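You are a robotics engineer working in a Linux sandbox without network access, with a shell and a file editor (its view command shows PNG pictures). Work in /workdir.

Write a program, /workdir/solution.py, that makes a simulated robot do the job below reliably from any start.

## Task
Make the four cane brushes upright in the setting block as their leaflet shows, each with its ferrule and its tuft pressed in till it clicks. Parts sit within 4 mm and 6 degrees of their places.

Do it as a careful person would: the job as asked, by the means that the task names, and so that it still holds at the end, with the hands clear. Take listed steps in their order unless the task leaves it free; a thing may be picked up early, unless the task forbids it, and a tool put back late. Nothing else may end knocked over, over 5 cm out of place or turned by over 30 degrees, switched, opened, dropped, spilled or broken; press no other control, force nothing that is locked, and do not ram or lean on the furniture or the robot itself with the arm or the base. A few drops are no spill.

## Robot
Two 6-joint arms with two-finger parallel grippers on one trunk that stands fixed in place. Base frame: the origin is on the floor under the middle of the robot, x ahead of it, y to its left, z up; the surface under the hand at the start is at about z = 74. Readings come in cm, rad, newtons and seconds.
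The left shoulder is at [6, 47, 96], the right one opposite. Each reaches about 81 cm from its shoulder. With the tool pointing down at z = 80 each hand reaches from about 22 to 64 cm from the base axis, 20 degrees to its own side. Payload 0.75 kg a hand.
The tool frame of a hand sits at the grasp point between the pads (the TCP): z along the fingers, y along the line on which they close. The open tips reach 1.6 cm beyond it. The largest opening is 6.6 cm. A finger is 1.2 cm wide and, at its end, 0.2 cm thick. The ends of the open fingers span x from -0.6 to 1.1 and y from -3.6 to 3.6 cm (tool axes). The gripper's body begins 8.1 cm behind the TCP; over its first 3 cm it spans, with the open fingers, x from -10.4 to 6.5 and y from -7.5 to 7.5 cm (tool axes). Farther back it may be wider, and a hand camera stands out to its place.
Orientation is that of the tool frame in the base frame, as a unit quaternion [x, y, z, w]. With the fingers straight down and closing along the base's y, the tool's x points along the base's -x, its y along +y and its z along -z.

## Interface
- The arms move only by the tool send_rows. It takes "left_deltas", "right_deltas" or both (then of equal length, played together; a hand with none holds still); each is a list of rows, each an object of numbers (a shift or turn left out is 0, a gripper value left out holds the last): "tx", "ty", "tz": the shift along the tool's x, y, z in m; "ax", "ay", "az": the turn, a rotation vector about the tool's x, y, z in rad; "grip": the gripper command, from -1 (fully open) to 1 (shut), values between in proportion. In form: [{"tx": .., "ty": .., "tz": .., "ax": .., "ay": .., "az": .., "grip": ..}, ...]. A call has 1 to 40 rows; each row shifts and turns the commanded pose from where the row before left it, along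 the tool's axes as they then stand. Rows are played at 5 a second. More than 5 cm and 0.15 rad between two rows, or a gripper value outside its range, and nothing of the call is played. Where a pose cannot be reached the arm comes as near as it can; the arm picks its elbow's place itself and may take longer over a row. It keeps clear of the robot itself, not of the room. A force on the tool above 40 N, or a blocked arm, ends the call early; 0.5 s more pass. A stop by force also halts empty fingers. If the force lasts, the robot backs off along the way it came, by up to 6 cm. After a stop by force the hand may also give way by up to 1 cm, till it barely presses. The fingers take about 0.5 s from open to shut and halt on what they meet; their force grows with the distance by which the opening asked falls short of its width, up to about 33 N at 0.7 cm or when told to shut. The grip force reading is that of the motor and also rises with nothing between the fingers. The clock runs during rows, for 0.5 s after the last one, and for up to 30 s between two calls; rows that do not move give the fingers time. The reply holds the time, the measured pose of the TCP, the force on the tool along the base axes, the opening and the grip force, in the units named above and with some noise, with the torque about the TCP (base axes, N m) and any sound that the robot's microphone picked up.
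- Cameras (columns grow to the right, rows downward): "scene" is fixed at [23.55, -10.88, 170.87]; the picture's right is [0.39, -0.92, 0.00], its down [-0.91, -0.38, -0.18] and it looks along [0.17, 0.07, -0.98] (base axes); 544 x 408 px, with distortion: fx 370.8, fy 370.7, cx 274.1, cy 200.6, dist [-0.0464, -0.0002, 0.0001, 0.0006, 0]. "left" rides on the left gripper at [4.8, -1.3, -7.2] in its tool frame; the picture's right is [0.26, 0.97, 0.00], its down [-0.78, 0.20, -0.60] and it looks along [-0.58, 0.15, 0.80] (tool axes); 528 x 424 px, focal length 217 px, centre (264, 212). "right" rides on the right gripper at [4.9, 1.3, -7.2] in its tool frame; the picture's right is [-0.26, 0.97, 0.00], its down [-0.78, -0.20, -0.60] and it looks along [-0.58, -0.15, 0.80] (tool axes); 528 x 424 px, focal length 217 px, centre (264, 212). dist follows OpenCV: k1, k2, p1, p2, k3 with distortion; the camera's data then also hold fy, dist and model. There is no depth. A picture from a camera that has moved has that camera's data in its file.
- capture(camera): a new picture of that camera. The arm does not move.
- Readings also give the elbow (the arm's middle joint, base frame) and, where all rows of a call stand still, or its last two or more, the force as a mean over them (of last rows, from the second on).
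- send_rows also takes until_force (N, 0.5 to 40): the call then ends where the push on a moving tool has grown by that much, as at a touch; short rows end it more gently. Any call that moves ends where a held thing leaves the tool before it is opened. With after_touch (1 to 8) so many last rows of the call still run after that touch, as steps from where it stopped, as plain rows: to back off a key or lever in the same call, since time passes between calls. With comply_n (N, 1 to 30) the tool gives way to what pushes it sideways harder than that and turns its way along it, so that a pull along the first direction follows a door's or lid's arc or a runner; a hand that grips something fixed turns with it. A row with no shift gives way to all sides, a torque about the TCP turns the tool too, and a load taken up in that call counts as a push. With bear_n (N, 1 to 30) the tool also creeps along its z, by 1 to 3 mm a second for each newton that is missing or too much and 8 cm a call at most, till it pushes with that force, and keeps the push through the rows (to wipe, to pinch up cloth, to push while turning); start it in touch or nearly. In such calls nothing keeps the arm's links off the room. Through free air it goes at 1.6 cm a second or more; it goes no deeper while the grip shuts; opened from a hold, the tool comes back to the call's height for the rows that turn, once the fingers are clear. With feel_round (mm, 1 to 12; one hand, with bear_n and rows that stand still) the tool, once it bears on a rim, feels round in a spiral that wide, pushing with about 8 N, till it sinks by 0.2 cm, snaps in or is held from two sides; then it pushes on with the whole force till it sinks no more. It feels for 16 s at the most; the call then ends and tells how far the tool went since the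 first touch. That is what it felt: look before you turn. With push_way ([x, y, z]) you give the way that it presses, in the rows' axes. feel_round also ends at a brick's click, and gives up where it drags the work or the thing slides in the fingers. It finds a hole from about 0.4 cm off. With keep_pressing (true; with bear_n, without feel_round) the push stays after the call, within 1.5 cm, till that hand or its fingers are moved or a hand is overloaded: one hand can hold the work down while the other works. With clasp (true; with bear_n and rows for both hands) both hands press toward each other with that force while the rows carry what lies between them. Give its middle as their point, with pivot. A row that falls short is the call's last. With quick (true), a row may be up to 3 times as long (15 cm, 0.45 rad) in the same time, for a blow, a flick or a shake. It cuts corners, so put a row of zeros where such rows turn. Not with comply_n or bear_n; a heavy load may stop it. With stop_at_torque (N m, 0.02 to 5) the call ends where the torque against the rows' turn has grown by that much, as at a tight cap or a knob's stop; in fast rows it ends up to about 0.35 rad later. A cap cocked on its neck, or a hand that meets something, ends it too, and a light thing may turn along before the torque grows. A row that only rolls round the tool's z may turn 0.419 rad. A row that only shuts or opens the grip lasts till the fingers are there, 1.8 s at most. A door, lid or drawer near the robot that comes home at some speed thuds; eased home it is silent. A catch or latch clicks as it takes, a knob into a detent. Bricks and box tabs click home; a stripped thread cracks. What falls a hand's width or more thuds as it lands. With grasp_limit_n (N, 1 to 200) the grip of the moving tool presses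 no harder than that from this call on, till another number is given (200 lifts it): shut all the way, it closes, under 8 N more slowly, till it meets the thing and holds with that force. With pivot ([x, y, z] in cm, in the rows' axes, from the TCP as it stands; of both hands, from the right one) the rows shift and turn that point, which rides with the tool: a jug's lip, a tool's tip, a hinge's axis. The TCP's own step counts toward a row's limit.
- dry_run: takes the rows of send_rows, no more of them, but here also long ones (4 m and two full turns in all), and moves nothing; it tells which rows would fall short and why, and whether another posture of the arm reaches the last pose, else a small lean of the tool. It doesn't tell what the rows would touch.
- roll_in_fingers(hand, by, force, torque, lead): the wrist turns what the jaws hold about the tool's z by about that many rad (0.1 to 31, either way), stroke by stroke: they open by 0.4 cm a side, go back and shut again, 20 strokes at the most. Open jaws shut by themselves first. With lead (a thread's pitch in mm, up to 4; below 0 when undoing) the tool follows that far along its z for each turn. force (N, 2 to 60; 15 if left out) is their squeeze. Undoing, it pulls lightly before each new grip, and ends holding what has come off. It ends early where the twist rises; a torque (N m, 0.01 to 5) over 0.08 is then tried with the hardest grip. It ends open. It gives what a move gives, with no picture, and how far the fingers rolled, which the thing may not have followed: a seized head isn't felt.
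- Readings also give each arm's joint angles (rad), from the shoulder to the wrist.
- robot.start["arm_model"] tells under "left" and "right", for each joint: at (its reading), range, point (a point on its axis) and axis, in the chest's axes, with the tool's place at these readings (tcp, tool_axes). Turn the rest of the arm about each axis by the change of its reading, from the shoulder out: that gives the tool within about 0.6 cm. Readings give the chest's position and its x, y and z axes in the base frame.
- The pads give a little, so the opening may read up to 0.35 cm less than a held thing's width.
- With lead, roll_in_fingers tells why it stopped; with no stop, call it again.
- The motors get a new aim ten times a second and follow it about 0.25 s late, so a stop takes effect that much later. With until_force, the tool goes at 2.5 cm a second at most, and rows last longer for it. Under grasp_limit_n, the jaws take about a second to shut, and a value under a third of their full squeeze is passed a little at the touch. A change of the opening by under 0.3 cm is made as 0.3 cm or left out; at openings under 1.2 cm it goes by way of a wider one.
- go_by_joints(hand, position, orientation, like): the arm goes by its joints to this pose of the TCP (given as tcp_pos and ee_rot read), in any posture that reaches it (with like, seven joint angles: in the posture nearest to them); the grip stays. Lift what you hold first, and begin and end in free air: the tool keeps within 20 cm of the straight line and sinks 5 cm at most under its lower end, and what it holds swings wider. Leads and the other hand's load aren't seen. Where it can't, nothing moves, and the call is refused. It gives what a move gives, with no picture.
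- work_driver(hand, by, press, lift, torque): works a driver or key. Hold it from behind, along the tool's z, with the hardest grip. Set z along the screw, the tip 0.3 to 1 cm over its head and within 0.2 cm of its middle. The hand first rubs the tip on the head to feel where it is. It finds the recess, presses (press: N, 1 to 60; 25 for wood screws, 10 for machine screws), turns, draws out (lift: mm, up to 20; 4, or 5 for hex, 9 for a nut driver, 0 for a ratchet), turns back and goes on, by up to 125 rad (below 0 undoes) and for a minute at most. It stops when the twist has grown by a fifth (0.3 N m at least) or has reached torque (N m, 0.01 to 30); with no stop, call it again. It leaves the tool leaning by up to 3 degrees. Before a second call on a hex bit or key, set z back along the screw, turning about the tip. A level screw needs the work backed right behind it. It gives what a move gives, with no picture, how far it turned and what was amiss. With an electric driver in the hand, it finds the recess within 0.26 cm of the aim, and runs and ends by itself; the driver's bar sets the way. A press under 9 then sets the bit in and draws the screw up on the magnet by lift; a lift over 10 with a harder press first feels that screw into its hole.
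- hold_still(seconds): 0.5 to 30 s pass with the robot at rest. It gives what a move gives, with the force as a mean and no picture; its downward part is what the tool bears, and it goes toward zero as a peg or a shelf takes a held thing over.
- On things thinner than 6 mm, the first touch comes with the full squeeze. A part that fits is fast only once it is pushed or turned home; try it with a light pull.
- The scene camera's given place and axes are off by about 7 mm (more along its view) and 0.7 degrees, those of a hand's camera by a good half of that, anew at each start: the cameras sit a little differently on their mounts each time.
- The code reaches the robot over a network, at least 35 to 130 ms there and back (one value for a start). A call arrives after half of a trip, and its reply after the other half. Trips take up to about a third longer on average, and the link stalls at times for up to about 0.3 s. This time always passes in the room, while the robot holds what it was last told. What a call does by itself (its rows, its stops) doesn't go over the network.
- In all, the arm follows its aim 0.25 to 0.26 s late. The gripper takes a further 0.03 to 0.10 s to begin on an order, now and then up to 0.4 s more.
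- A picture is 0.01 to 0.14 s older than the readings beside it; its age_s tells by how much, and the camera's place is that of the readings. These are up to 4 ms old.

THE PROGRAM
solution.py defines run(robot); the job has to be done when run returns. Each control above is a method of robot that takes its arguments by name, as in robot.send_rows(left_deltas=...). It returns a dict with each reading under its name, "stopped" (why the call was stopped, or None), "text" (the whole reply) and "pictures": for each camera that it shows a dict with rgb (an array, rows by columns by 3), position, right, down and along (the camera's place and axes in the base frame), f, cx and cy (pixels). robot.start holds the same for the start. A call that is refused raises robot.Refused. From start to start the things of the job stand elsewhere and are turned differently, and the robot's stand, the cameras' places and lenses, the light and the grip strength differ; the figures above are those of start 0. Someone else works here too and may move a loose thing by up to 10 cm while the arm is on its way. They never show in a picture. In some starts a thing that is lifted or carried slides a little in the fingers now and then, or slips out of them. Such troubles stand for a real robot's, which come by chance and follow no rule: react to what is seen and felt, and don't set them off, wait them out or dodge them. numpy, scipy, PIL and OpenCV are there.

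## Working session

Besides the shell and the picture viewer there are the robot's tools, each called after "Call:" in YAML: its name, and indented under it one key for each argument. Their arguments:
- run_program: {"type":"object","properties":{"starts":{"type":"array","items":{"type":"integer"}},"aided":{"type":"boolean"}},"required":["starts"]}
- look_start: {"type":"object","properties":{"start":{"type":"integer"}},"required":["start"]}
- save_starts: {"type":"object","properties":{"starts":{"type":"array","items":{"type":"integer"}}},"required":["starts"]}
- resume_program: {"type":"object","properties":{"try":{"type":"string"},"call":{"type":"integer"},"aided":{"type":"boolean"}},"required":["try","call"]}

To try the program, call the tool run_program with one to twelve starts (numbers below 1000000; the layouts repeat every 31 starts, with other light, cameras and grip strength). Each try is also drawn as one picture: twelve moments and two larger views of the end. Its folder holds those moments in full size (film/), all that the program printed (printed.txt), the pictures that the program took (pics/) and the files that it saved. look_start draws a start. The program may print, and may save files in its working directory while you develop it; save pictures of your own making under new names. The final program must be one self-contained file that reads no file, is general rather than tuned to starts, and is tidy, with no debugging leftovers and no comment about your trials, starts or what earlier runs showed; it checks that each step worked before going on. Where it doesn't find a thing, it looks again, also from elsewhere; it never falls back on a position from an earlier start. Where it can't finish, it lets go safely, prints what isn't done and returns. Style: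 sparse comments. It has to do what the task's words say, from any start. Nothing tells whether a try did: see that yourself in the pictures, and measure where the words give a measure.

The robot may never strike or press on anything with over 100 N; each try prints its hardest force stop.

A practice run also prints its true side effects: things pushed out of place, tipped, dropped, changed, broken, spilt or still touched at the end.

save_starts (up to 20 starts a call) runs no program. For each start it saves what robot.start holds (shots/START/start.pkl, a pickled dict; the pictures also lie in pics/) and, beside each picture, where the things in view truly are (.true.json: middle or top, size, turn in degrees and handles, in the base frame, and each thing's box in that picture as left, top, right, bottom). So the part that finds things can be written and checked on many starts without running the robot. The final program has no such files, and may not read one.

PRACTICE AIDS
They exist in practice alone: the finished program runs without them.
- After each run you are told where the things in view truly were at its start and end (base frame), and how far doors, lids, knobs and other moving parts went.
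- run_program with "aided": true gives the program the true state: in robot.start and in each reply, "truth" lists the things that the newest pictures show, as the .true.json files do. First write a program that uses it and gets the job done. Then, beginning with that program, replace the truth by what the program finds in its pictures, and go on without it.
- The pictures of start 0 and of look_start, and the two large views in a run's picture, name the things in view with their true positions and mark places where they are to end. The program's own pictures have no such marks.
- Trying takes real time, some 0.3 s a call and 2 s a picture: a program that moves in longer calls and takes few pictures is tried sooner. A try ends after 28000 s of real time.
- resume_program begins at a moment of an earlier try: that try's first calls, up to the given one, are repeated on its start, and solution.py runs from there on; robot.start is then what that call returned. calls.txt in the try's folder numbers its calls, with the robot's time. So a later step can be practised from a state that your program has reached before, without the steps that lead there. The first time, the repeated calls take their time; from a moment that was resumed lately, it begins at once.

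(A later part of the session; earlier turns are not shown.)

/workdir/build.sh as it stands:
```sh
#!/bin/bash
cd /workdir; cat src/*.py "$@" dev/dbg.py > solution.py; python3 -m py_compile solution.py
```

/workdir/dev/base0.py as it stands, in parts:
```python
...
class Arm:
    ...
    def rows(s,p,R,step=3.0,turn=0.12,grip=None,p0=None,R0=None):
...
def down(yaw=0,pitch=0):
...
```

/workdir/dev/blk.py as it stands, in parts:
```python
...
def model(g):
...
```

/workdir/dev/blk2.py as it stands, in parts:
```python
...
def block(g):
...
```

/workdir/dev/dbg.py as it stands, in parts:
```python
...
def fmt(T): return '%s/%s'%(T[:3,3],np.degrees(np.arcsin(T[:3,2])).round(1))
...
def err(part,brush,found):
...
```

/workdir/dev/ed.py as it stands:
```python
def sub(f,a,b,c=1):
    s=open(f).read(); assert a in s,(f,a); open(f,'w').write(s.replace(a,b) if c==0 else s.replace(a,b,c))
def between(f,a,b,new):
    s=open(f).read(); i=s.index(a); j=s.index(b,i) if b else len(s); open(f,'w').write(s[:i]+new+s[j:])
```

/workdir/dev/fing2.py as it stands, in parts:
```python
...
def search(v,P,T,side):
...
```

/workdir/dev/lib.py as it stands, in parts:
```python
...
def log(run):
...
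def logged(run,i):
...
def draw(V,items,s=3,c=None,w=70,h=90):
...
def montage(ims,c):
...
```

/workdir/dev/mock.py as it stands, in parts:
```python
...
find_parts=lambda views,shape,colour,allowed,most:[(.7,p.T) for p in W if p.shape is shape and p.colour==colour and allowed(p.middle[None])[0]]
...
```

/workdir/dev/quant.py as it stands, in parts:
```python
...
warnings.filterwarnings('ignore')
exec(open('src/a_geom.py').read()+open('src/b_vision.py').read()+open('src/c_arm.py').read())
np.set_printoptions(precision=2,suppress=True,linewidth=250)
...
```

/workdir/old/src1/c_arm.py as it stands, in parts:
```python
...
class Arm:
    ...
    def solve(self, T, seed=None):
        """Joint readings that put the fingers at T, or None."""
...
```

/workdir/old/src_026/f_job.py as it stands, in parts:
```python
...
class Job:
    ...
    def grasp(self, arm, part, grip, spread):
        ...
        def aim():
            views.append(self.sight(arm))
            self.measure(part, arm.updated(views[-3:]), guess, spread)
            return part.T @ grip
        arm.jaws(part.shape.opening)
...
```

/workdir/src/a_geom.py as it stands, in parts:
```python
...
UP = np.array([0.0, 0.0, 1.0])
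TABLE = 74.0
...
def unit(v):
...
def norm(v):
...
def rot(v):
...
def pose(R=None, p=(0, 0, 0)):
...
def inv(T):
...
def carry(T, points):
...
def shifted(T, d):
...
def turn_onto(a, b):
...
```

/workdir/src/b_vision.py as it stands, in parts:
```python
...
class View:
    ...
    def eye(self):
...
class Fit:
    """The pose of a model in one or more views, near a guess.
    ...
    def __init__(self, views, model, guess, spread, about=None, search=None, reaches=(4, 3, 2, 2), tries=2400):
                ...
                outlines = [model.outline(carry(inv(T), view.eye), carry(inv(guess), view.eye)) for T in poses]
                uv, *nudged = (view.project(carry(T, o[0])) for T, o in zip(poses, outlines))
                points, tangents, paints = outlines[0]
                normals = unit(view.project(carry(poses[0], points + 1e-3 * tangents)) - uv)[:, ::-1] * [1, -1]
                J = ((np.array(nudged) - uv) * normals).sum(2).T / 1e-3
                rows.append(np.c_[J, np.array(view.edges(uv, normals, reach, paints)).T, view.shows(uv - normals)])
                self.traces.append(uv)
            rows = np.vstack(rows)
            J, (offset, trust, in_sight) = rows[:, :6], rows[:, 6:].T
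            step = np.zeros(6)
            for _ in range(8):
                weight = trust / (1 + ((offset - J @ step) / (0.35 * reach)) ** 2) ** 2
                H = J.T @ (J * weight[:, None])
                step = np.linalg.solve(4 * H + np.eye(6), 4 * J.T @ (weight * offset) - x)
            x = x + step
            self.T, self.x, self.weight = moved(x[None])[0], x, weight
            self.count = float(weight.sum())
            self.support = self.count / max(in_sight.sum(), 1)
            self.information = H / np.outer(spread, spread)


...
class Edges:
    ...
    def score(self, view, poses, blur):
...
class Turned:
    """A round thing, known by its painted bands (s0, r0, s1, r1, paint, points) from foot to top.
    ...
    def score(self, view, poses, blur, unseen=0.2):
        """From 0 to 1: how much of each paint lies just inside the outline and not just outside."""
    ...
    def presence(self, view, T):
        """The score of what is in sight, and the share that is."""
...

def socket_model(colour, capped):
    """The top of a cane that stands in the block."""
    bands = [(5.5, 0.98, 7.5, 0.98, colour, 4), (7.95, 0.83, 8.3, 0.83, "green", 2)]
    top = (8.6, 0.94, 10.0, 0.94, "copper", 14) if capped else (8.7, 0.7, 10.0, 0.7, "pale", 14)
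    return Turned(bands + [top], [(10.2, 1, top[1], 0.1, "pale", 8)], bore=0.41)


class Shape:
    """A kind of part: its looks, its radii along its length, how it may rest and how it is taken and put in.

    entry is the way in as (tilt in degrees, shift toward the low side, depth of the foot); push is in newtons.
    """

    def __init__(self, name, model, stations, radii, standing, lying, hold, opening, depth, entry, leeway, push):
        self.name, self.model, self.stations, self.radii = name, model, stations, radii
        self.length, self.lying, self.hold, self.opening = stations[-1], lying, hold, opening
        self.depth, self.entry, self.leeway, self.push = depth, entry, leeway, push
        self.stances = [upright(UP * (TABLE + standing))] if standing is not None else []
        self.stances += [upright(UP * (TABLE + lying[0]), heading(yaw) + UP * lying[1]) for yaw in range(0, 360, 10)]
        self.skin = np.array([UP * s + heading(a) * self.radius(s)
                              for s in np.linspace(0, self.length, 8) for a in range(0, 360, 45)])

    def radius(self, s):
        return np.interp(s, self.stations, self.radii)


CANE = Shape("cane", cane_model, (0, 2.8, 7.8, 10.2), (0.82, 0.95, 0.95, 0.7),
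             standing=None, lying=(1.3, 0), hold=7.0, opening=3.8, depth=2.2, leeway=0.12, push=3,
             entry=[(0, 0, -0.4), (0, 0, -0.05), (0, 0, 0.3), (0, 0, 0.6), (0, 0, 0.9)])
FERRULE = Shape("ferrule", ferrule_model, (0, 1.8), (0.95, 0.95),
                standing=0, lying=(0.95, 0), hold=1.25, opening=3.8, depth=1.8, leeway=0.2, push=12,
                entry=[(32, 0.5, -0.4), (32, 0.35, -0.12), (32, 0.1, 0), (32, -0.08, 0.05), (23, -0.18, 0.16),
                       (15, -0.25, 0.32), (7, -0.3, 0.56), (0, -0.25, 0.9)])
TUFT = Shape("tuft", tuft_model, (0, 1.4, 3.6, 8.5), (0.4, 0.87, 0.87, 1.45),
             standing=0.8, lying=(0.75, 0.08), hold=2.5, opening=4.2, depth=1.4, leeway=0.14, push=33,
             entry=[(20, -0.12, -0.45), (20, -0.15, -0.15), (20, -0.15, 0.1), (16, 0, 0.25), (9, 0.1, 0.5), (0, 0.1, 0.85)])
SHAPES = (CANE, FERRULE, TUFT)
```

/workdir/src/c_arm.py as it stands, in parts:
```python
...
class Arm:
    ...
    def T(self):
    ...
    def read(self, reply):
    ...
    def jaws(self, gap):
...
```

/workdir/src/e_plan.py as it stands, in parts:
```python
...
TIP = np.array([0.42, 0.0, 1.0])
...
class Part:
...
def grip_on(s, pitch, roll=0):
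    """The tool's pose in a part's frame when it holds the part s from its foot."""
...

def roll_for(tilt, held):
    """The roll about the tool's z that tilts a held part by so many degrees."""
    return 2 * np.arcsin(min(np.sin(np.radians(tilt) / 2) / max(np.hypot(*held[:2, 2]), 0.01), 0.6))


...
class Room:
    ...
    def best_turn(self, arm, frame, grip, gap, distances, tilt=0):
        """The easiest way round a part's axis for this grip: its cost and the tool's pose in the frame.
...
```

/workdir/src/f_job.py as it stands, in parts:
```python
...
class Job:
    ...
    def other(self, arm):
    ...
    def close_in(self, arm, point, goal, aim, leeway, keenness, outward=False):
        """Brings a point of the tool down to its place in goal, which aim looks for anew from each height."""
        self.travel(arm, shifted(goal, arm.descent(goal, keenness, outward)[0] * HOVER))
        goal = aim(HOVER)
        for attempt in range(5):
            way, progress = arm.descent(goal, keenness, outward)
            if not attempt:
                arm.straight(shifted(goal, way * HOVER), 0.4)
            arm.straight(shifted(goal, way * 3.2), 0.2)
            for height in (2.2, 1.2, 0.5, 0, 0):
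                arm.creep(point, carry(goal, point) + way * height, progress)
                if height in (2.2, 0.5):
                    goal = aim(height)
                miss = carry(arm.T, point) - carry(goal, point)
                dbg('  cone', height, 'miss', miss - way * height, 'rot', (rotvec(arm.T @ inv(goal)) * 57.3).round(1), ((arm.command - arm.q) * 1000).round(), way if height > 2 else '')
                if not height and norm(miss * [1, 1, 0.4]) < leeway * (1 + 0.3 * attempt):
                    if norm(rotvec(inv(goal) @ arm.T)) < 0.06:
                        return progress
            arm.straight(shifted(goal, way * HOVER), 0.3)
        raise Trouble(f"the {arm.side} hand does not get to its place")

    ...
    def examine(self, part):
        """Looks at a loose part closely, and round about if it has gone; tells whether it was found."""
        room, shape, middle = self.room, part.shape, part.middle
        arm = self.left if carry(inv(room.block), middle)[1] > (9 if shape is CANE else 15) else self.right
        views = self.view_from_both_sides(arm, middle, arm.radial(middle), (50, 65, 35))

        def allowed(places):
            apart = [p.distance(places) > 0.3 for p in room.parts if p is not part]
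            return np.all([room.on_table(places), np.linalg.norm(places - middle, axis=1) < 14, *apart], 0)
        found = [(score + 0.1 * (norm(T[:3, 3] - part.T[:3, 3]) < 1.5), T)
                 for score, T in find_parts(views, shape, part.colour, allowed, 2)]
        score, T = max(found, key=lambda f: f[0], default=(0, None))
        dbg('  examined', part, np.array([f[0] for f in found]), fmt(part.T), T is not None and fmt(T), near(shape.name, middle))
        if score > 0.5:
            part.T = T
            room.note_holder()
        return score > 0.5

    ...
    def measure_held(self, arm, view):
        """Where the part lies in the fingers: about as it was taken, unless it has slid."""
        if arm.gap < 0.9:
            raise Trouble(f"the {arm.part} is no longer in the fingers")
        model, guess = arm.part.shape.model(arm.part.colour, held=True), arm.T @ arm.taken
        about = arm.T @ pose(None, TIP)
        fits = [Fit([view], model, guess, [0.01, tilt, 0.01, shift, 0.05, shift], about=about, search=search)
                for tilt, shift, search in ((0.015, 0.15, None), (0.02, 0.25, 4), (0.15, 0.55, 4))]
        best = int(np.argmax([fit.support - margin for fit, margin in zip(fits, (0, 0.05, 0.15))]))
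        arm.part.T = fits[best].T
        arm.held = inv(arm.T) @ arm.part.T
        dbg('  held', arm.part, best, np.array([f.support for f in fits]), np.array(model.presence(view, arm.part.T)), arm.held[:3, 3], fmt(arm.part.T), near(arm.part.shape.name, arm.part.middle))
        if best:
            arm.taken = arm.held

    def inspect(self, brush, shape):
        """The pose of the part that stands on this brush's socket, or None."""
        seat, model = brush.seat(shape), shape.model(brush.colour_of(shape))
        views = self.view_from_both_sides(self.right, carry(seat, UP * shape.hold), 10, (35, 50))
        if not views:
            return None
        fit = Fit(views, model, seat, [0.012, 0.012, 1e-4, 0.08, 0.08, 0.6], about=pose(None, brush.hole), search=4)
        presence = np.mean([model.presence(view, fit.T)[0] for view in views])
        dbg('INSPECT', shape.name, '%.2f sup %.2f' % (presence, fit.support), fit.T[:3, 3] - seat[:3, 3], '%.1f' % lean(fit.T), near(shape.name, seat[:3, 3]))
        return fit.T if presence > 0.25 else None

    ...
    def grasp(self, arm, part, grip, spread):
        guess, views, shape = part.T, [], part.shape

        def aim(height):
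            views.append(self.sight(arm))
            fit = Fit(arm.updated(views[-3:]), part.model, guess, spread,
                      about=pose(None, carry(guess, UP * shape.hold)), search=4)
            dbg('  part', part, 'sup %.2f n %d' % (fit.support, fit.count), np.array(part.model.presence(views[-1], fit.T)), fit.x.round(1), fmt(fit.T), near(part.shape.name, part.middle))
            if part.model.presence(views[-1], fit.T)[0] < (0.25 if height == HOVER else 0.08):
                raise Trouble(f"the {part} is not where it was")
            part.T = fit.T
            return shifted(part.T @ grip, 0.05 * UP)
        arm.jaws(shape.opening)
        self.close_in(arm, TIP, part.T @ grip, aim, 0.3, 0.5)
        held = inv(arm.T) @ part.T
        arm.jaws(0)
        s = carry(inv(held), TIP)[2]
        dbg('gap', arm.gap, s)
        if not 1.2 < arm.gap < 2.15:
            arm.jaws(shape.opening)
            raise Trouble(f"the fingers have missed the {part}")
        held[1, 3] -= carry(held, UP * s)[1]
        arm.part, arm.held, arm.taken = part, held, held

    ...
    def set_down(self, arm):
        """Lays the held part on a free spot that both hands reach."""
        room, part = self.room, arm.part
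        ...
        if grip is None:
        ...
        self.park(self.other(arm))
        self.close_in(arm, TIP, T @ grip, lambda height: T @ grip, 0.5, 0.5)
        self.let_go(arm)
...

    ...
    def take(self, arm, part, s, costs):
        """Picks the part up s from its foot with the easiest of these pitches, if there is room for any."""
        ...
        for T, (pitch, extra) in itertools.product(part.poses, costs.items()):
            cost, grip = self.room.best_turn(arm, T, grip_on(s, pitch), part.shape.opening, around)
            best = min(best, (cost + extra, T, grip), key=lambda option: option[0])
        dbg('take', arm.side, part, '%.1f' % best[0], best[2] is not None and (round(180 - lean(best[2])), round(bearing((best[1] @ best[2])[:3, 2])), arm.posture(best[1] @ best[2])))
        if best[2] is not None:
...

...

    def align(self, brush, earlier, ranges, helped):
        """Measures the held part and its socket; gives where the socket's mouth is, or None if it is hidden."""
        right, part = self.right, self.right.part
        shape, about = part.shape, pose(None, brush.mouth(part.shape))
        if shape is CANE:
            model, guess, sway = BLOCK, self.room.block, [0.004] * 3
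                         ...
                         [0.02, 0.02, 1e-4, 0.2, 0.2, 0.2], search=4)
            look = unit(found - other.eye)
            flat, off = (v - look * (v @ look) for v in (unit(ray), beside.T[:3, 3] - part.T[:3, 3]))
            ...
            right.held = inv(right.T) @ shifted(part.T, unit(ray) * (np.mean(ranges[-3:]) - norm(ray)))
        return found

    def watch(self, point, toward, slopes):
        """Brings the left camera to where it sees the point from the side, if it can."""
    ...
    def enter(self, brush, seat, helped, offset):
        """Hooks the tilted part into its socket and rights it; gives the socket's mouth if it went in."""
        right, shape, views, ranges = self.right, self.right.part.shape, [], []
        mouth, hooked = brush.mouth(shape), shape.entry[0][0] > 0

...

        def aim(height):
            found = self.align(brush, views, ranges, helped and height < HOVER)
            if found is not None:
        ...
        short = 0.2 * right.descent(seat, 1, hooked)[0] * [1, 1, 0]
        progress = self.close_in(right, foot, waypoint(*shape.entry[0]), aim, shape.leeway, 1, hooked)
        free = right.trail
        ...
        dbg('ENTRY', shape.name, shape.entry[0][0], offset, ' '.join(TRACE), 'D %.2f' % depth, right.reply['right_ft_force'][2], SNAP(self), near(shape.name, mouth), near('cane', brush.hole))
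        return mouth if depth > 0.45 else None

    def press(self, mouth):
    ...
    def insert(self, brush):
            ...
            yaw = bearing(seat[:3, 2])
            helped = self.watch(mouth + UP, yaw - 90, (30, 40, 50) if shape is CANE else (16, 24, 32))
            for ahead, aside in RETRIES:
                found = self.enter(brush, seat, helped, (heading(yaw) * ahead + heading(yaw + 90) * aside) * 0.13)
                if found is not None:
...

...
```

```bash
cd /workdir; for s in 2 11 21; do echo $s; awk '/===== ferrule/{f=1} /===== tuft/{exit} f' runs/031_start$s/dbg.txt | grep -E "take|gap|held|beside| part " | sed -E 's/tilt.*//; s/ERR two//' | cut -c8-175 | tail -13; done
```

```text
2
#136 take right ferrule 3.6 (55, 16, array([ 1.  ,  0.73,  1.94,  1.05, -0.68, -0.58]))
#140   part ferrule sup 0.71 n 32 [0.82 1.  ] [ 0.2  0.3 -0.   0.5  0.4 -1.4] [43.62 -9.24 73.74]/[ 0.   0.4 89.6] <[43.5, -10.4, 74.9] -127 0>
#144   part ferrule sup 0.53 n 48 [0.69 1.  ] [ 0.3  0.3 -0.   0.1  0.3 -0.4] [43.48 -9.28 73.89]/[ 0.   0.4 89.6] <[43.5, -10.4, 74.9] -127 0>
#147   part ferrule sup 0.46 n 63 [0.59 1.  ] [ 0.4  0.1 -0.  -0.1  0.3  0. ] [43.4  -9.3  73.95]/[-0.1  0.3 89.7] <[43.5, -10.4, 74.9] -127 0>
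#149 gap 1.75 1.4517387256563938
#151   held ferrule 0 [0.65 0.66 0.65] [0.47 0.94] [ 1.67 -0.09  1.86] [43.29 -9.16 78.15]/[ 0.4  0.3 89.5] <[43.2, -10.2, 79.2] -126 0>
#159   held ferrule 0 [0.5  0.52 0.55] [0.5  0.89] [1.62 0.04 1.67] [ 59.75 -12.    89.76]/[-13.9 -28.1  58.1] <[59.6, -13.4, 90.5] 175 32>
#163   held ferrule 0 [0.45 0.48 0.46] [0.52 0.89] [1.66 0.06 1.62] [ 60.37 -11.09  87.45]/[-14.4 -27.7  58.2] <[60.2, -12.5, 88.1] 175 31>
#164   beside 0.55 0.45 n 18 slide -0.72 range 9.15 [-0.18  0.09 -0.3 ]  [-0.5   0.37  0.41] 
#167   held ferrule 1 [0.5  0.56 0.64] [0.54 0.94] [ 1.59 -0.01  1.87] [ 60.5  -10.73  85.56]/[-14.5 -27.4  58.4] <[60.2, -12.0, 86.4] 175 32>
#168   beside 0.57 0.47 n 20 slide -0.79 range 9.35 [-0.22  0.11 -0.39]  [-0.43  0.29  0.22] 
11
#125 take right ferrule 4.6 (35, 31, array([ 0.9 ,  1.04,  1.  , -0.41,  0.53,  0.66]))
#129   part ferrule sup 0.62 n 28 [0.55 1.  ] [ 0.   0.1 -0.   0.1  0.1 -1.2] [50.36  4.09 73.76]/[-0.9  0.2 89.1] <[51.4, 2.3, 74.9] -77 0>
#133   part ferrule sup 0.60 n 55 [0.55 1.  ] [ 0.1  0.2  0.  -0.   0.  -0.2] [50.29  4.04 73.9 ]/[-0.8  0.2 89.2] <[51.4, 2.3, 74.9] -77 0>
#136   part ferrule sup 0.65 n 90 [0.55 1.  ] [ 0.2  0.4  0.  -0.1  0.  -0.1] [50.28  4.04 73.92]/[-0.7  0.1 89.3] <[51.4, 2.3, 74.9] -77 0>
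#138 gap 1.73 1.2044659430495372
#140   held ferrule 0 [0.54 0.53 0.59] [0.56 0.89] [ 1.1  -0.02  1.99] [50.12  4.03 78.19]/[-0.2  0.3 89.7] <[51.3, 2.3, 79.1] -76 0>
#149   held ferrule 0 [0.34 0.33 0.35] [0.19 0.89] [ 1.08 -0.02  2.06] [ 58.41 -11.29  89.84]/[  7.7 -30.8  58.1] <[59.6, -13.4, 90.4] -119 33>
#153   held ferrule 1 [0.3  0.61 0.71] [0.35 1.  ] [ 1.24 -0.01  2.31] [ 59.09 -10.33  87.2 ]/[  6.3 -30.2  59. ] <[60.3, -12.6, 88.0] -119 33>
#154   beside 0.79 0.35 n 14 slide -0.08 range 10.12 [-0.12 -0.05 -0.11]  [ 0.13 -0.06 -0.04] 
#157   held ferrule 1 [0.48 0.64 0.66] [0.46 1.  ] [ 1.06 -0.01  2.94] [59.81 -9.94 85.23]/[  6.4 -30.5  58.7] <[60.6, -12.3, 86.6] -119 33>
#158   beside 0.73 0.38 n 15 slide -0.75 range 10.10 [-0.18 -0.11 -0.08]  [ 0.1   0.06 -0.12] 
21
#141   part ferrule sup 0.64 n 58 [0.74 1.  ] [-0.5  0.5 -0.   0.1 -0.2 -0.4] [42.17 -9.31 73.88]/[-0.4 -0.3 89.5] <[42.9, -8.1, 74.9] -98 0>
#144   part ferrule sup 0.52 n 72 [0.54 1.  ] [-0.4  0.3 -0.  -0.1 -0.2 -0.1] [42.11 -9.31 73.94]/[-0.5 -0.4 89.4] <[42.9, -8.1, 74.9] -98 0>
#146 gap 1.74 1.380037265611167
#148   held ferrule 1 [0.66 0.72 0.75] [0.79 1.  ] [ 1.44 -0.12  2.43] [42.54 -9.51 77.86]/[-0.7  0.4 89.2] <[42.9, -8.3, 78.9] -97 1>
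#156   held ferrule 1 [0.43 0.54 0.46] [0.5 1. ] [ 1.55 -0.24  2.86] [59.52 -8.24 89.33]/[ -2.5 -31.5  58.4] <[59.7, -7.2, 90.5] -129 32>
#160   held ferrule 0 [0.6  0.61 0.56] [0.51 1.  ] [ 1.53 -0.25  2.91] [59.6  -7.52 87.5 ]/[ -2.7 -32.4  57.5] <[59.7, -6.4, 88.7] -129 33>
#161   beside 0.71 0.42 n 16 slide -1.03 range 10.09 [-0.06 -0.06  0.14]  [ 0.01 -0.15 -0.12] 
#164   held ferrule 0 [0.63 0.6  0.61] [0.61 1.  ] [ 1.43 -0.27  3.15] [60.49 -6.85 85.28]/[ -2.9 -32.2  57.7] <[60.4, -5.7, 86.6] -129 33>
#165   beside 0.69 0.14 n 5 slide -0.40 range 10.97 [-0.11  0.03 -0.12]  [ 0.55 -0.31 -0.37] 
#171   held ferrule 0 [0.49 0.52 0.5 ] [0.53 1.  ] [ 1.47 -0.26  2.98] [60.61 -7.54 87.12]/[ -3.  -33.   56.8] <[60.7, -6.3, 88.1] -130 33>
#172   beside 0.74 0.33 n 14 slide -0.60 range 10.60 [-0.21  0.07 -0.29]  [ 0.24 -0.35  0.03] 
#175   held ferrule 0 [0.59 0.59 0.55] [0.5 1. ] [ 1.49 -0.26  3.25] [60.76 -7.32 84.65]/[ -2.5 -32.4  57.5] <[60.7, -6.1, 85.8] -130 33>
#176   beside 0.79 0.30 n 12 slide -0.83 range 10.61 [-0.11 -0.01 -0.02]  [ 0.05 -0.26 -0.03] 
```

```bash
cd /workdir; python3 - <<'E'
exec(open('dev/ed.py').read())
b,f='src/b_vision.py','src/f_job.py'
between(b,"            J, (offset, trust, in_sight) = rows","            self.T, self.x, self.weight",'''            J, (offset, trust, in_sight) = rows[:, :6], rows[:, 6:].T
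            # Blur and glints make an outline look a pixel fatter or thinner; that is a seventh unknown.
            J, step = np.c_[J, np.full(len(J), float(paints is not None))], np.zeros(7)
            for _ in range(8):
                weight = trust / (1 + ((offset - J @ step) / (0.35 * reach)) ** 2) ** 2
                H = J.T @ (J * weight[:, None])
                step = np.linalg.solve(4 * H + np.eye(7), 4 * J.T @ (weight * offset) - np.r_[x, 0])
            x = x + step[:6]
''')
sub(b,"self.information = H / np.outer","self.information = H[:6, :6] / np.outer")
between(b,"def socket_model","class Shape",'''def socket_model(colour, capped):
    """The top of a cane that stands in the block."""
    bands = [(5.5, 0.98, 7.5, 0.98, colour, 4), (7.95, 0.83, 8.3, 0.83, "green", 2)]
    top = (8.6, 0.94, 10.0, 0.94, "copper", 14) if capped else (8.7, 0.7, 10.0, 0.7, "pale", 14)
    seams = [(7.8, 1, 0.85, 0, colour, 6)] + [(8.4, -1, 0.94, 0, "copper", 10)] * capped
    return Turned(bands + [top], seams + [(10.2, 1, top[1], 0.1, "pale", 8)], bore=0.41)


''')
sub(f,'''        about = arm.T @ pose(None, TIP)
        fits = [Fit([view], model, guess, [0.01, tilt, 0.01, shift, 0.05, shift], about=about, search=search)
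''','''        about = arm.T @ pose(turn_onto(UP, unit((arm.taken - arm.mount)[:3, 3] * [1, 0, 1])), TIP)
        deep = 1 if arm.part.shape is CANE else 0.1
        fits = [Fit([view], model, guess, [0.01, tilt, 0.01, shift, 0.05, deep * shift], about=about, search=search)
''')
E
cat > dev/heldchk.py <<'E'
import sys,re
exec(open('dev/lib.py').read()); cv2.setNumThreads(1)
def dbg(*a): pass
def near(*a): return ''
run=sys.argv[1]; D=log(run); last=None
class A: pass
for l in open('runs/%s/dbg.txt'%run):
    if ' gap ' in l: last=None
    m=re.search(r'#(\d+)   held (\w+ )?(cane|ferrule|tuft) (\d) .*?\] \[.*?\] \[(.*?)\]',l)
    if not m: continue
    i=int(m[1]); V=logged(run,i); fs=[f for f in D['fits'] if f['id']==i and f['k'][0]=='Turned']
    if not fs: continue
    tool=fs[0]['VT']@inv(V.info['mount']); V.T=fs[0]['VT']
    if last is None or last.side!=V.info['side']:
        a=last=A(); a.side=V.info['side']; a.taken=inv(tool)@fs[0]['guess']; a.part=Part({s.name:s for s in SHAPES}[m[3]],(m[2] or '').strip(),None); a.mount=V.info['mount']; a.gap=1.7; H=[]; O=[]; t0=a.taken[:3,3]; print()
        print(a.part,a.side,t0,end=': ')
    a.T=tool; Job.measure_held(None,a,V); H.append(a.held[:3,3]); O.append(np.array(m[5].split(),float))
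    if len(H)<9: print('%.2f,%.2f(%.2f,%.2f)'%(*(H[-1]-t0)[::2],*(O[-1]-t0)[::2]),end=' ')
E
for s in 2 11 21 23; do python3 dev/heldchk.py 031_start$s > /tmp/h$s.txt 2>&1 & [ $s = 11 ] && wait; done; wait; cat /tmp/h{2,11,21,23}.txt | grep -v "^$" | cut -c1-230
```

```text
black cane left [ 4.07 -0.01  0.94]: 0.15,-0.06(0.18,-0.03) 0.17,0.03(0.11,0.14) 
black cane right [3.95 0.01 7.08]: -0.05,-0.02(-0.06,-0.12) -0.06,0.11(-0.03,-0.12) -0.04,0.09(-0.01,-0.03) -0.04,0.10(-0.01,-0.14) 
ferrule right [1.66 0.01 1.76]: 0.04,0.01(0.01,0.10) -0.07,-0.03(-0.04,-0.09) -0.06,-0.02(-0.00,-0.14) -0.02,-0.00(-0.07,0.11) 
pine tuft right [ 2.05 -0.03  3.04]: -0.16,-0.03(-0.19,0.04) -0.16,-0.08(-0.10,-0.22) -0.14,-0.03(-0.08,-0.21) -0.14,-0.07(-0.10,-0.17) -0.14,-0.08(-0.12,-0.15) -0.14,-0.08(-0.12,-0.12) -0.14,-0.09(-0.09,-0.19) -0.17,-0.07(-0.09,-
black cane left [ 4.08 -0.01  1.08]: 0.02,-0.14(0.03,-0.13) 0.02,-0.08(0.02,-0.08) 
black cane right [4.   0.27 7.32]: 0.12,0.01(0.11,0.00) 0.11,0.08(0.12,0.06) 0.11,0.08(0.12,0.06) 0.14,0.05(0.14,0.06) 
ferrule right [1.09 0.01 2.  ]: 0.00,-0.00(0.01,-0.01) 0.07,0.03(-0.01,0.06) 0.23,0.08(0.15,0.31) 0.24,0.10(-0.03,0.94) 
pine tuft right [2.09 0.05 2.81]: -0.00,0.05(-0.04,0.19) -0.00,0.00(0.07,-0.12) -0.02,0.04(-0.01,0.07) 0.01,0.04(-0.03,0.13) -0.02,0.01(0.01,-0.00) -0.00,0.03(-0.01,0.09) 0.07,0.02(-0.02,0.12) 0.03,0.01(-0.00,0.14) 
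blue cane left [ 4.24 -0.01  0.91]: -0.17,0.10(0.01,-0.13) -0.18,0.21(-0.15,0.19) 
blue cane right [4.98 0.   6.43]: -0.00,-0.17(-0.03,-0.09) -0.01,-0.14(-0.03,-0.08) -0.01,-0.11(-0.02,-0.08) 0.01,-0.11(0.00,-0.10) 
ferrule right [1.47 0.   1.9 ]: 0.19,0.08(-0.03,0.53) 0.20,0.08(0.08,0.96) 0.24,0.10(0.06,1.01) 0.37,0.17(-0.04,1.25) 0.59,0.26(0.00,1.08) 0.56,0.27(0.02,1.35) 
iris tuft right [2.79 0.02 2.3 ]: -0.12,-0.03(-0.21,0.12) -0.14,-0.03(-0.57,0.50) -0.13,-0.04(-0.61,0.55) -0.14,-0.03(-0.59,0.52) -0.13,-0.04(-0.60,0.54) -0.14,-0.04(-0.56,0.49) -0.13,-0.04(-0.62,0.55) -0.14,-0.03(-0.58,0.51) 
red cane left [4.1  0.01 0.95]: 0.04,-0.07(0.06,-0.03) 0.05,-0.04(0.07,-0.08) 
red cane right [5.68 0.03 5.52]: 0.15,-0.05(0.14,-0.04) 0.17,-0.08(0.16,-0.08) 0.15,-0.21(0.13,-0.18) 0.18,-0.10(0.17,-0.10) 
ferrule right [ 1.4  -0.01  1.76]: -0.14,-0.06(-0.08,-0.20) -0.15,-0.06(-0.10,-0.17) -0.15,-0.05(-0.16,-0.03) -0.14,-0.06(-0.11,-0.15) 
flax tuft right [2.56 0.02 2.28]: -0.15,-0.01(-0.18,0.11) -0.16,0.01(-0.25,0.30) -0.17,0.03(-0.24,0.26) -0.17,0.04(-0.26,0.35) -0.18,0.05(-0.22,0.17) -0.18,0.05(-0.25,0.32) -0.18,0.05(-0.21,0.16) -0.18,0.05(-0.21,0.17) 
```

```bash
cd /workdir; python3 dev/show.py 031_start21 148 156 160 164 171 175 -s 3 -c 6 -k 215,170,305,290 -n; cp v/m.png v/a.png; python3 dev/show.py 031_start11 140 149 153 157 -s 3 -c 6 -k 215,170,305,290 -n; python3 -c "
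import cv2,numpy as np
a,b=cv2.imread('v/a.png'),cv2.imread('v/m.png'); b=np.pad(b,((0,0),(0,a.shape[1]-b.shape[1]),(0,0)))
cv2.imwrite('v/m.png',np.vstack([a,b]))"
```

```text
(no output)
```

View /workdir/v/m.png

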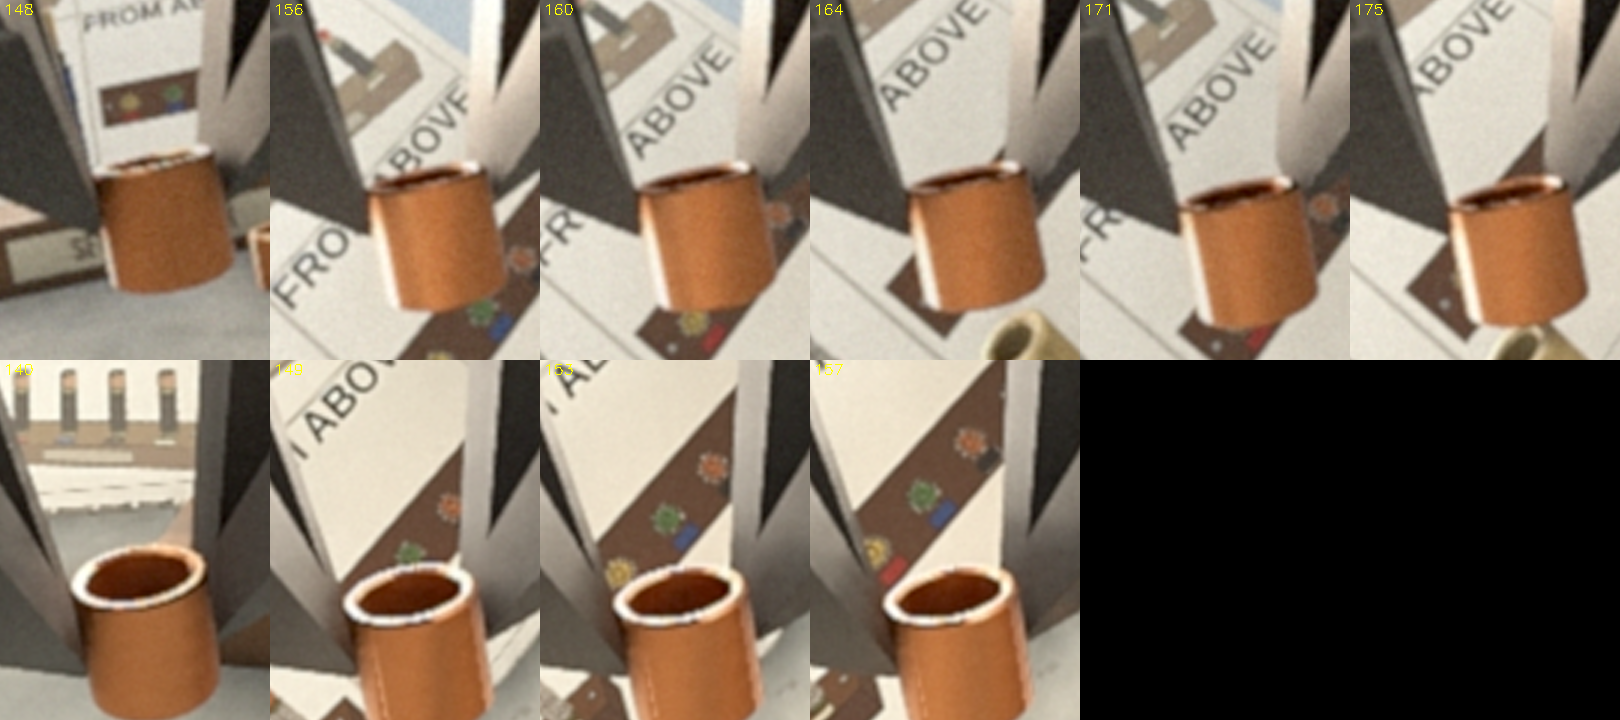

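```bash
cd /workdir; python3 - <<'E'
exec(open('dev/ed.py').read())
b,f='src/b_vision.py','src/f_job.py'
between(f,"        about = arm.T @ pose(turn_onto(UP, unit((arm.taken","        best = int(",'''        about = arm.T @ pose(rot([0, np.arctan2(*arm.taken[::2, 2]), 0]), TIP)
        across = 1 if arm is self.left else 0.25
        fits = [Fit([view], model, guess, [0.01, tilt, 0.01, across * slide, 0.05, slide], about=about, search=search)
                for tilt, slide, search in ((0.015, 0.15, None), (0.02, 0.3, 4), (0.12, 0.6, 4))]
''')
h='dev/heldchk.py'
sub(h,"Job.measure_held(None,a,V)","J=A(); J.left=a if a.side=='left' else None; Job.measure_held(J,a,V)")
sub(h,"t0=a.taken[:3,3]; print()","t0=a.taken[:3,3]; ax=unit(a.taken[:3,2]*[1,0,1]); M=np.array([-ax,np.cross([0,1,0],ax)]); print()")
sub(h,"    if len(H)<9: print('%.2f,%.2f(%.2f,%.2f)'%(*(H[-1]-t0)[::2],*(O[-1]-t0)[::2]),end=' ')","    print('%d,%d'%(*(100*M@(H[-1]-t0)),)+('/%d'%np.degrees(np.arcsin(M[1]@a.held[:3,2]))).replace('/0',''),end=' ')")
E
for s in 2 11 21 23; do python3 dev/heldchk.py 031_start$s > /tmp/h$s.txt 2>&1 & [ $s = 11 ] && wait; done; wait; cat /tmp/h{2,11,21,23}.txt | grep -v "^$" | cut -c1-330
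```

```text
black cane left [ 4.07 -0.01  0.94]: 15,-5 17,3 
black cane right [3.95 0.01 7.08]: -11,0 -9,-1 -13,-6 -11,-5 
ferrule right [1.66 0.01 1.76]: 4,0 -7,0 -6,0 -1,0 
pine tuft right [ 2.05 -0.03  3.04]: -17,2 -20,0 -17,-3 -18,0 -17,0 -17,1 -18,0 -20,3 -20,3 -14,5/-1 -20,1 -16,6/-1 -17,2 -18,1 -18,2 -17,3 -21,2 -20,2 -11,8/-1 -20,3 -15,3 -16,2 -16,3 -16,5 -18,1 -16,4 -19,4 -16,3 -18,1 -16,5/-1 -17,2 -16,2 -17,2 -17,2 -14,2 
black cane left [ 4.08 -0.01  1.08]: 1,-13 2,-8 
black cane right [4.   0.27 7.32]: 7,-9 11,-6 11,-6 11,-10 
ferrule right [1.09 0.01 2.  ]: 0,0 7,0 30,0 31,0/-1 
pine tuft right [2.09 0.05 2.81]: 5,5/-1 1,2 2,7/-1 4,3 1,3 3,5 7,1 4,0 3,3 2,2 0,1 0,3 4,3 2,2 3,2 7,1 4,-3 3,0 3,0 3,1 29,0 29,2 28,2 33,2 29,3 33,5 
blue cane left [ 4.24 -0.01  0.91]: -16,9 -18,21/-1 
blue cane right [4.98 0.   6.43]: -8,-5 -8,-4 -7,-4 -7,-6 
ferrule right [1.47 0.   1.9 ]: 21,0 20,-1 26,-2 42,0 66,1 65,2/-1 
iris tuft right [2.79 0.02 2.3 ]: -12,1 -13,2 -13,0 -13,3 -13,1 -14,2 -14,1 -14,2 -11,2 -11,4 -10,-2 -10,4 -10,2 -9,0 19,-2 18,0 17,2 16,3 16,2 16,4 17,-1 18,2 17,0 20,-4 19,2 19,-2 20,-2 19,-3 19,-3 20,-1 19,0 20,0 18,-1 18,1 17,1 17,0 17,0 18,1 16,0 18,0 17,0 16,-2 
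red cane left [4.1  0.01 0.95]: 3,-7 4,-3 
red cane right [5.68 0.03 5.52]: 8,-12 7,-16/1 5,-19/1 7,-18/1 
ferrule right [ 1.4  -0.01  1.76]: -16,0 -16,0 -16,0 -16,0 
flax tuft right [2.56 0.02 2.28]: -14,4 -12,8/-1 -11,16 -11,17/-1 -11,19/-1 -10,18/-1 -11,18/-1 -11,17 -11,17 -10,18 -10,18 -11,17 -11,18/-1 -11,17 -11,16 -11,17/-1 -11,16 -11,17 -11,18/-1 -11,18/-1 -11,17/-1 
```

```bash
cd /workdir; cat > dev/h2.py <<'E'
import sys
exec(open('dev/lib.py').read()); cv2.setNumThreads(1)
ims=[]
for run,ids in (('031_start21',(148,156,160,171)),('031_start11',(140,149)),('031_start23',(None,))):
    D=log(run); taken=None
    for i in ids:
        if i is None: continue
        V=logged(run,i); f=[f for f in D['fits'] if f['id']==i and f['k'][0]=='Turned'][0]; V.T=f['VT']; tool=V.T@inv(V.info['mount'])
        if taken is None: taken=inv(tool)@f['guess']
        M=FERRULE.model('',True); about=tool@pose(rot([0,np.arctan2(*taken[::2,2]),0]),TIP)
        out=[]
        for d in np.arange(-.1,.91,.1):
            G=tool@taken@pose(None,-d*UP); F=Fit([V],M,G,[.01,.015,.01,.04,.05,.03],about=about,reaches=(2,2)); out.append((F.support,M.score(V,F.T[None],1)[0],F,d))
        print(i,' '.join('%d/%d'%(100*o[0],100*o[1]) for o in out)); F=max(out,key=lambda o:o[0]+o[1])[2]
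        ims.append(draw(V,[(F.traces[0],F.weight)],4,carry(F.T,UP*.9),36,40))
montage(ims,6)
E
python3 dev/h2.py
```

```text
148 16/30 37/30 63/53 69/47 72/50 30/26 31/22 26/18 23/14 17/-1 14/-3
156 14/15 14/16 10/23 17/21 21/31 43/34 44/33 22/36 12/20 12/13 14/15
160 14/16 9/21 12/31 17/29 26/29 42/35 42/34 24/26 14/13 16/7 11/15
171 14/13 19/20 21/12 22/19 23/25 28/18 29/27 32/36 41/27 27/14 19/24
140 58/40 60/48 59/47 43/40 35/26 31/15 26/9 23/7 20/5 16/2 10/2
149 27/33 34/15 35/15 55/28 60/30 60/33 45/27 34/21 29/7 26/2 16/9
```

View /workdir/v/m.png

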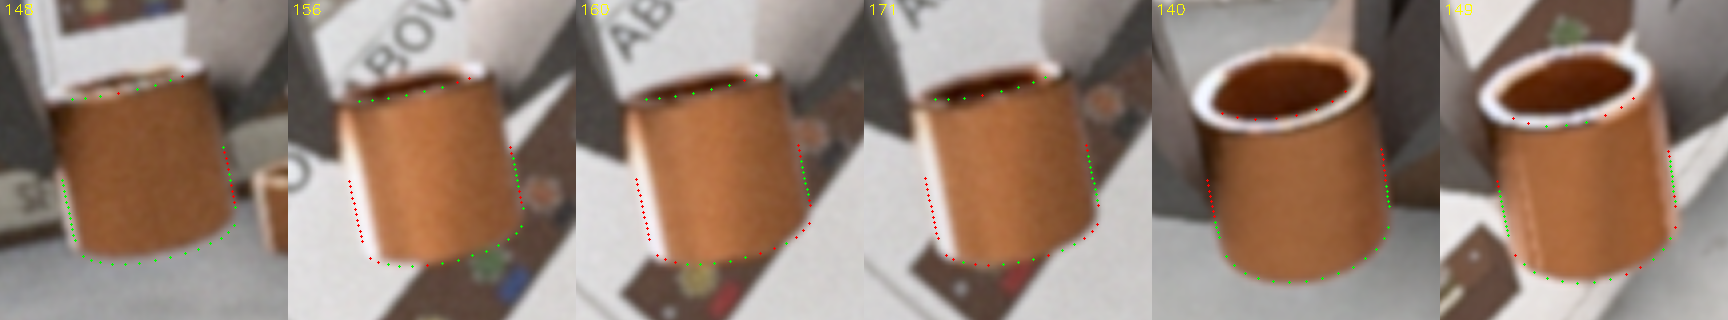

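```bash
cd /workdir; python3 - <<'E'
exec(open('dev/ed.py').read())
b,e,f='src/b_vision.py','src/e_plan.py','src/f_job.py'
between(f,"        about = arm.T @ pose(rot([0, np.arctan2(*arm.taken","    def inspect",'''        about = arm.T @ pose(rot([0, np.arctan2(*arm.taken[::2, 2]), 0]), TIP)
        across, slides = 0.6 if arm is self.left else 0.15, np.array([0, -0.2, 0.2, 0.4, 0.6, 0.8, 1.0])
        fits = [Fit([view], model, guess @ pose(None, -UP * slide), [0.01, 0.015, 0.01, across / 4, 0.02, 0.1],
                    about=about, reaches=(3, 2, 2)) for slide in slides]
        fits.append(Fit([view], model, guess, [0.01, 0.12, 0.01, across, 0.02, 0.7], about=about, search=4))
        best = np.argmax([fit.support for fit in fits] - np.r_[0.12 * np.abs(slides), 0.15])
        arm.part.T = fits[best].T
        arm.held = inv(arm.T) @ arm.part.T
        dbg('  held', arm.part, best, '%.2f' % fits[best].support, np.array(model.presence(view, arm.part.T)), arm.held[:3, 3], 's %.2f' % carry(inv(arm.held), TIP)[2], fmt(arm.part.T), near(arm.part.shape.name, arm.part.middle))
        if best == len(slides):
            arm.taken = between_pads(arm.held)
        else:
            arm.taken = arm.taken @ pose(None, -UP * slides[best])

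''')
sub(f,"""        held = inv(arm.T) @ part.T
        arm.jaws(0)
        s = carry(inv(held), TIP)[2]
        dbg('gap', arm.gap, s)
""","""        held = between_pads(inv(arm.T) @ part.T)
        arm.jaws(0)
        dbg('gap', arm.gap, carry(inv(held), TIP))
""")
sub(f,"        held[1, 3] -= carry(held, UP * s)[1]\n","")
sub(e,"def roll_for(",'''def between_pads(held):
    """A part's pose in the tool's frame once the closing fingers have centred it."""
    return shifted(held, [0, -carry(held, UP * carry(inv(held), TIP)[2])[1], 0])


def roll_for(''')
# leeway as (sideways, up and down)
sub(f,"""                if not height and norm(miss * [1, 1, 0.4]) < leeway * (1 + 0.3 * attempt):""","""                if not height and norm(miss / np.take(leeway, [0, 0, 1])) < 1 + 0.3 * attempt:""")
sub(f,"aim, 0.3, 0.5)","aim, (0.3, 0.25), 0.5)")
sub(f,"lambda height: T @ grip, 0.5, 0.5)","lambda height: T @ grip, (0.6, 0.4), 0.5)")
sub(f,"aim, shape.leeway, 1, hooked)","aim, (shape.leeway, 0.35), 1, hooked)")
sub(f,'''"""Brings a point of the tool down to its place in goal, which aim looks for anew from each height."""''','''"""Brings a point of the tool down to its place in goal, which aim looks for anew from each height.

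        leeway is the miss that will do: sideways, and up or down.
        """''')
sub(f,"return shifted(part.T @ grip, 0.05 * UP)","return part.T @ grip")
# the left camera tells only how far ahead the part is
between(f,"            look = unit(found - other.eye)","        return found",'''            ahead, off = unit(np.cross(UP, found - other.eye)), beside.T[:3, 3] - part.T[:3, 3]
            slide = (off @ ahead) * (unit(ray) @ ahead) / ((unit(ray) @ ahead) ** 2 + 0.01)
            dbg('  beside %.2f %.2f n %d' % (seen.support, beside.support, beside.count), 'slide %.2f range %.2f' % (slide, norm(ray) + slide), off - slide * unit(ray), 'ERR two', err(part, brush, found - slide * unit(ray)))
            if min(seen.support, beside.support) > 0.35 and abs(slide) < 1.2 and abs(off[2] - slide * unit(ray)[2]) < 0.6:
                slides.append(slide)
        if slides:
            usual = np.median(slides[-5:])
            right.held = inv(right.T) @ shifted(part.T, unit(ray) * np.clip(slides[-1], usual - 0.2, usual + 0.2))
''')
sub(f,"def align(self, brush, earlier, ranges, helped):","def align(self, brush, earlier, slides, helped):")
sub(f,'''"""Measures the held part and its socket; gives where the socket's mouth is, or None if it is hidden."""''','''"""Measures the held part and its socket; gives where the socket's mouth is, or None if it is hidden.

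        The right camera cannot tell well how far off the part is; helped, the left one does that from the side.
        """''')
sub(f,"right, shape, views, ranges = self","right, shape, views, slides = self")
sub(f,"self.align(brush, views, ranges, helped","self.align(brush, views, slides, helped")
sub(f,"        return mouth if depth > 0.45 else None\n",'''        if depth > 0.45 and shape is TUFT:
            found = self.align(brush, views, slides, helped)
            dbg('CHECK', found is not None and carry(right.T, right.held[:3, 3]) - found)
            if found is not None and norm((carry(right.T, right.held[:3, 3]) - found)[:2]) > 0.7:
                return None
        return mouth if depth > 0.45 else None
''')
sub(f,"helped = self.watch(mouth + UP, yaw - 90, (30, 40, 50) if shape is CANE else (16, 24, 32))","helped = shape is not FERRULE and self.watch(mouth + UP, yaw - 90, (30, 40, 50) if shape is CANE else (16, 24, 32))")
sub(f,"aside) * 0.13)","aside) * shape.leeway)")
between(b,"             entry=[(20, -0.12","SHAPES = ","             entry=[(0, 0, -0.4), (0, 0, -0.05), (0, 0, 0.3), (0, 0, 0.6), (0, 0, 0.85)])\n")
sub(b,"hold=1.25,","hold=1.2,")
# a found part must be where one is allowed
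sub(f,"for score, T in find_parts(views, shape, part.colour, allowed, 2)]","for score, T in find_parts(views, shape, part.colour, allowed, 2)\n                 if allowed(carry(T, [UP * shape.length / 2]))[0]]")
# lying parts are taken a little above their axis
between(f,"            cost, grip = self.room.best_turn(arm, T, grip_on(s, pitch)","        dbg('take'",'''            raised = shifted(T, UP * max(TABLE + 1.15 - carry(T, UP * s)[2], 0))
            cost, grip = self.room.best_turn(arm, raised, grip_on(s, pitch), part.shape.opening, around)
            if cost + extra < best[0]:
                best = cost + extra, T, inv(T) @ raised @ grip
''')
sub('dev/heldchk.py',"(\\d) .*?\\] \\[.*?\\] \\[(.*?)\\]","(\\d) .*?\\] \\[(.*?)\\]")
sub('dev/heldchk.py',"; O.append(np.array(m[5].split(),float))","")
E
for s in 2 11 21 23; do python3 dev/heldchk.py 031_start$s > /tmp/h$s.txt 2>&1 & [ $s = 11 ] && wait; done; wait; cat /tmp/h{2,11,21,23}.txt | grep -v "^$" | cut -c1-230; ./build.sh;  for s in 3 7; do python3 dev/mock.py $s 0.01 > /tmp/m$s.txt 2>&1 & done; wait; for s in 3 7; do uniq -c /tmp/m$s.txt | cut -c1-150; done
```

```text
black cane left [ 4.07 -0.01  0.94]: 16,-3 16,4 
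black cane right [3.95 0.01 7.08]: -12,-1 -10,-2 -13,-7 -13,-7 
ferrule right [1.66 0.01 1.76]: 3,-3 -7,0 -1,0 -1,0 
pine tuft right [ 2.05 -0.03  3.04]: -18,0 -21,-1 -20,-3 -19,-1 -18,0 -18,-1 -19,-1 -22,0 -21,1 -18,-4 -21,-1 -20,-2 -16,3 -18,0 -19,0 -18,2 -23,0 -20,1 -16,0 -21,1 -17,0 -18,0 -19,-1 -17,3/-1 -19,-1 -18,0 -20,1 -18,0 -19,-1 -17,3
black cane left [ 4.08 -0.01  1.08]: 1,-13 1,-7 
black cane right [4.   0.27 7.32]: 6,-9 11,-6 11,-6 10,-11 
ferrule right [1.09 0.01 2.  ]: 0,-1 30,0 31,0 32,-1 
pine tuft right [2.09 0.05 2.81]: 4,5/-1 1,1 2,6/-1 4,3 2,4 2,4 6,1 4,0 2,3 2,2 0,1 0,3 4,2 2,1 3,2 6,0 3,-3 2,0 2,-1 3,0 29,0 27,0 26,0 31,0 27,0 30,2 
blue cane left [ 4.24 -0.01  0.91]: 0,-11 -18,21 
blue cane right [4.98 0.   6.43]: -8,-5 -8,-5 -7,-5 -7,-6 
ferrule right [1.47 0.   1.9 ]: 21,-1 42,-1 42,0 42,0 67,0 66,0 
iris tuft right [2.79 0.02 2.3 ]: -12,1 -13,1 -14,0 -14,2 -14,0 -14,1 -14,0 -14,1 -11,0 -11,2 -10,-3 -10,3 -11,0 -10,-1 19,-2 18,-2 16,2 16,3 16,2 16,3 16,0 18,0 16,-2 17,-4 18,0 19,-3 7,-6 19,-5 19,-5 20,-2 19,-1 19,-2 18,-2 17,0
red cane left [4.1  0.01 0.95]: 3,-6 4,-3 
red cane right [5.68 0.03 5.52]: 8,-12 8,-15/1 10,-14 7,-18/1 
ferrule right [ 1.4  -0.01  1.76]: -15,-1 -17,-1 -17,-1 -16,-1 
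flax tuft right [2.56 0.02 2.28]: -14,4 -12,7 -13,7/-1 -13,7/-1 -13,8/-1 -13,7/-1 -12,9/-1 -13,7/-1 -13,5 -13,5/-1 -13,6 -13,6 -13,8/-1 -13,8/-1 -13,6/-1 -12,9/-1 -12,8/-1 -14,5 -13,6/-1 -13,6/-1 -13,5 
      1 Trouble with the black brush: the right arm stopped: the held thing left the tool.
      1 Trouble with the black brush: the black cane had to be moved first.
      9 Trouble with the white brush: the ferrule is not home yet.
      1 Not done: the ferrule of the white brush, the tuft of the white brush.
      1 robot 2671 s, cpu 135 s
      1 Trouble with the red brush: the right arm stopped: the held thing left the tool.
      1 Trouble with the white brush: the right arm stopped: the held thing left the tool.
      1 Trouble with the white brush: no clear way for the right hand.
      1 All four brushes are made.
      1 robot 1435 s, cpu 83 s
```

```bash
cd /workdir; awk '/===== ferrule white/{f=1} f' runs/off3/dbg.txt | grep -E "ENTRY|PRESSED|INSPECT|TROUBLE|gap|take|examined" | head -12 | cut -c1-150; grep -B6 -A4 "no clear way" runs/off7/dbg.txt | grep -v "block" | cut -c1-170
```

```text
 883.8 #689   examined ferrule [0.8] [ 53.5 -11.1  74. ]/[ 0.  0. 90.] [ 53.5 -11.1  74. ]/[ 0.  0. 90.] None
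 883.8 #689 take right ferrule 4.2 (55, 8, array([ 0.83,  0.86,  1.6 ,  1.32, -0.57, -0.84]))
 898.2 #702 gap 1.7 [-0.01 -0.    1.2 ]
 927.7 #726 ENTRY ferrule 32 [0. 0. 0.] 0,3,0/0 3,5,3/1 0,2,0/2 1,10,0/1 0,2,0/0 -5,-28,0/1 -3,-23,0/0 D 0.90 0  None None
 935.7 #735 PRESSED False 1.79  None None
 948.2 #744 INSPECT ferrule 0.60 sup 0.70 [0.  0.  0.5] 0.0 None
 962.2 #757 gap 1.7 [-0.01  0.    1.2 ]
 969.2 #764 PRESSED False 1.32  None None
 989.2 #774 INSPECT ferrule 0.60 sup 0.70 [0.  0.  0.5] 0.0 None
1003.2 #787 gap 1.7 [-0.01  0.    1.2 ]
1010.2 #794 PRESSED False 1.32  None None
1030.2 #804 INSPECT ferrule 0.60 sup 0.70 [0.  0.  0.5] 0.0 None
1149.3 #864   part coconut tuft sup 0.70 n 50 [0.6 1. ] [0. 0. 0. 0. 0. 0.] [ 49.55 -13.49  74.75]/[ 19.9 -69.5   4.6] None
1149.3 #864   cone 0.5 miss [-0. -0.  0.] rot [-0.1 -0.  -0. ] [  4.  -8.   5.  -3. -10.   5.] 
1150.4 #865   cone 0 miss [-0. -0.  0.] rot [-0.1 -0.  -0.1] [  4.  -8.   5.  -3. -10.   5.] 
1151.5 #866 gap 1.7 [-0.09  0.18  2.52]
1154.2 #868   held coconut tuft 0 0.70 [0.6 1. ] [ 2.94 -0.02  1.19] s 2.52 [ 49.54 -13.54  79.21]/[ 19.9 -69.5   4.7] None
1154.2 #868 place 1.67119963224804 -16.025820706993823 [ 0.81  0.96  1.38 -1.92  1.23  2.39]
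1154.2 #868 TROUBLE no clear way for the right hand
1157.9 #871 place 1.67119963224804 -16.025820706993823 [ 0.81  0.96  1.38 -1.92  1.23  2.39]
1174.0 #881   held coconut tuft 0 0.70 [0.6 1. ] [ 2.94 -0.02  1.19] s 2.52 [ 60.84 -17.94  90.21]/[-0.   0.  89.9] None
1174.0 #881   socket 0.70 [0. 0. 0.] ERR own 
1177.3 #885   held coconut tuft 0 0.70 [0.6 1. ] [ 2.94 -0.02  1.19] s 2.52 [ 60.76 -17.46  87.41]/[-0.1  0.  89.9] None
```

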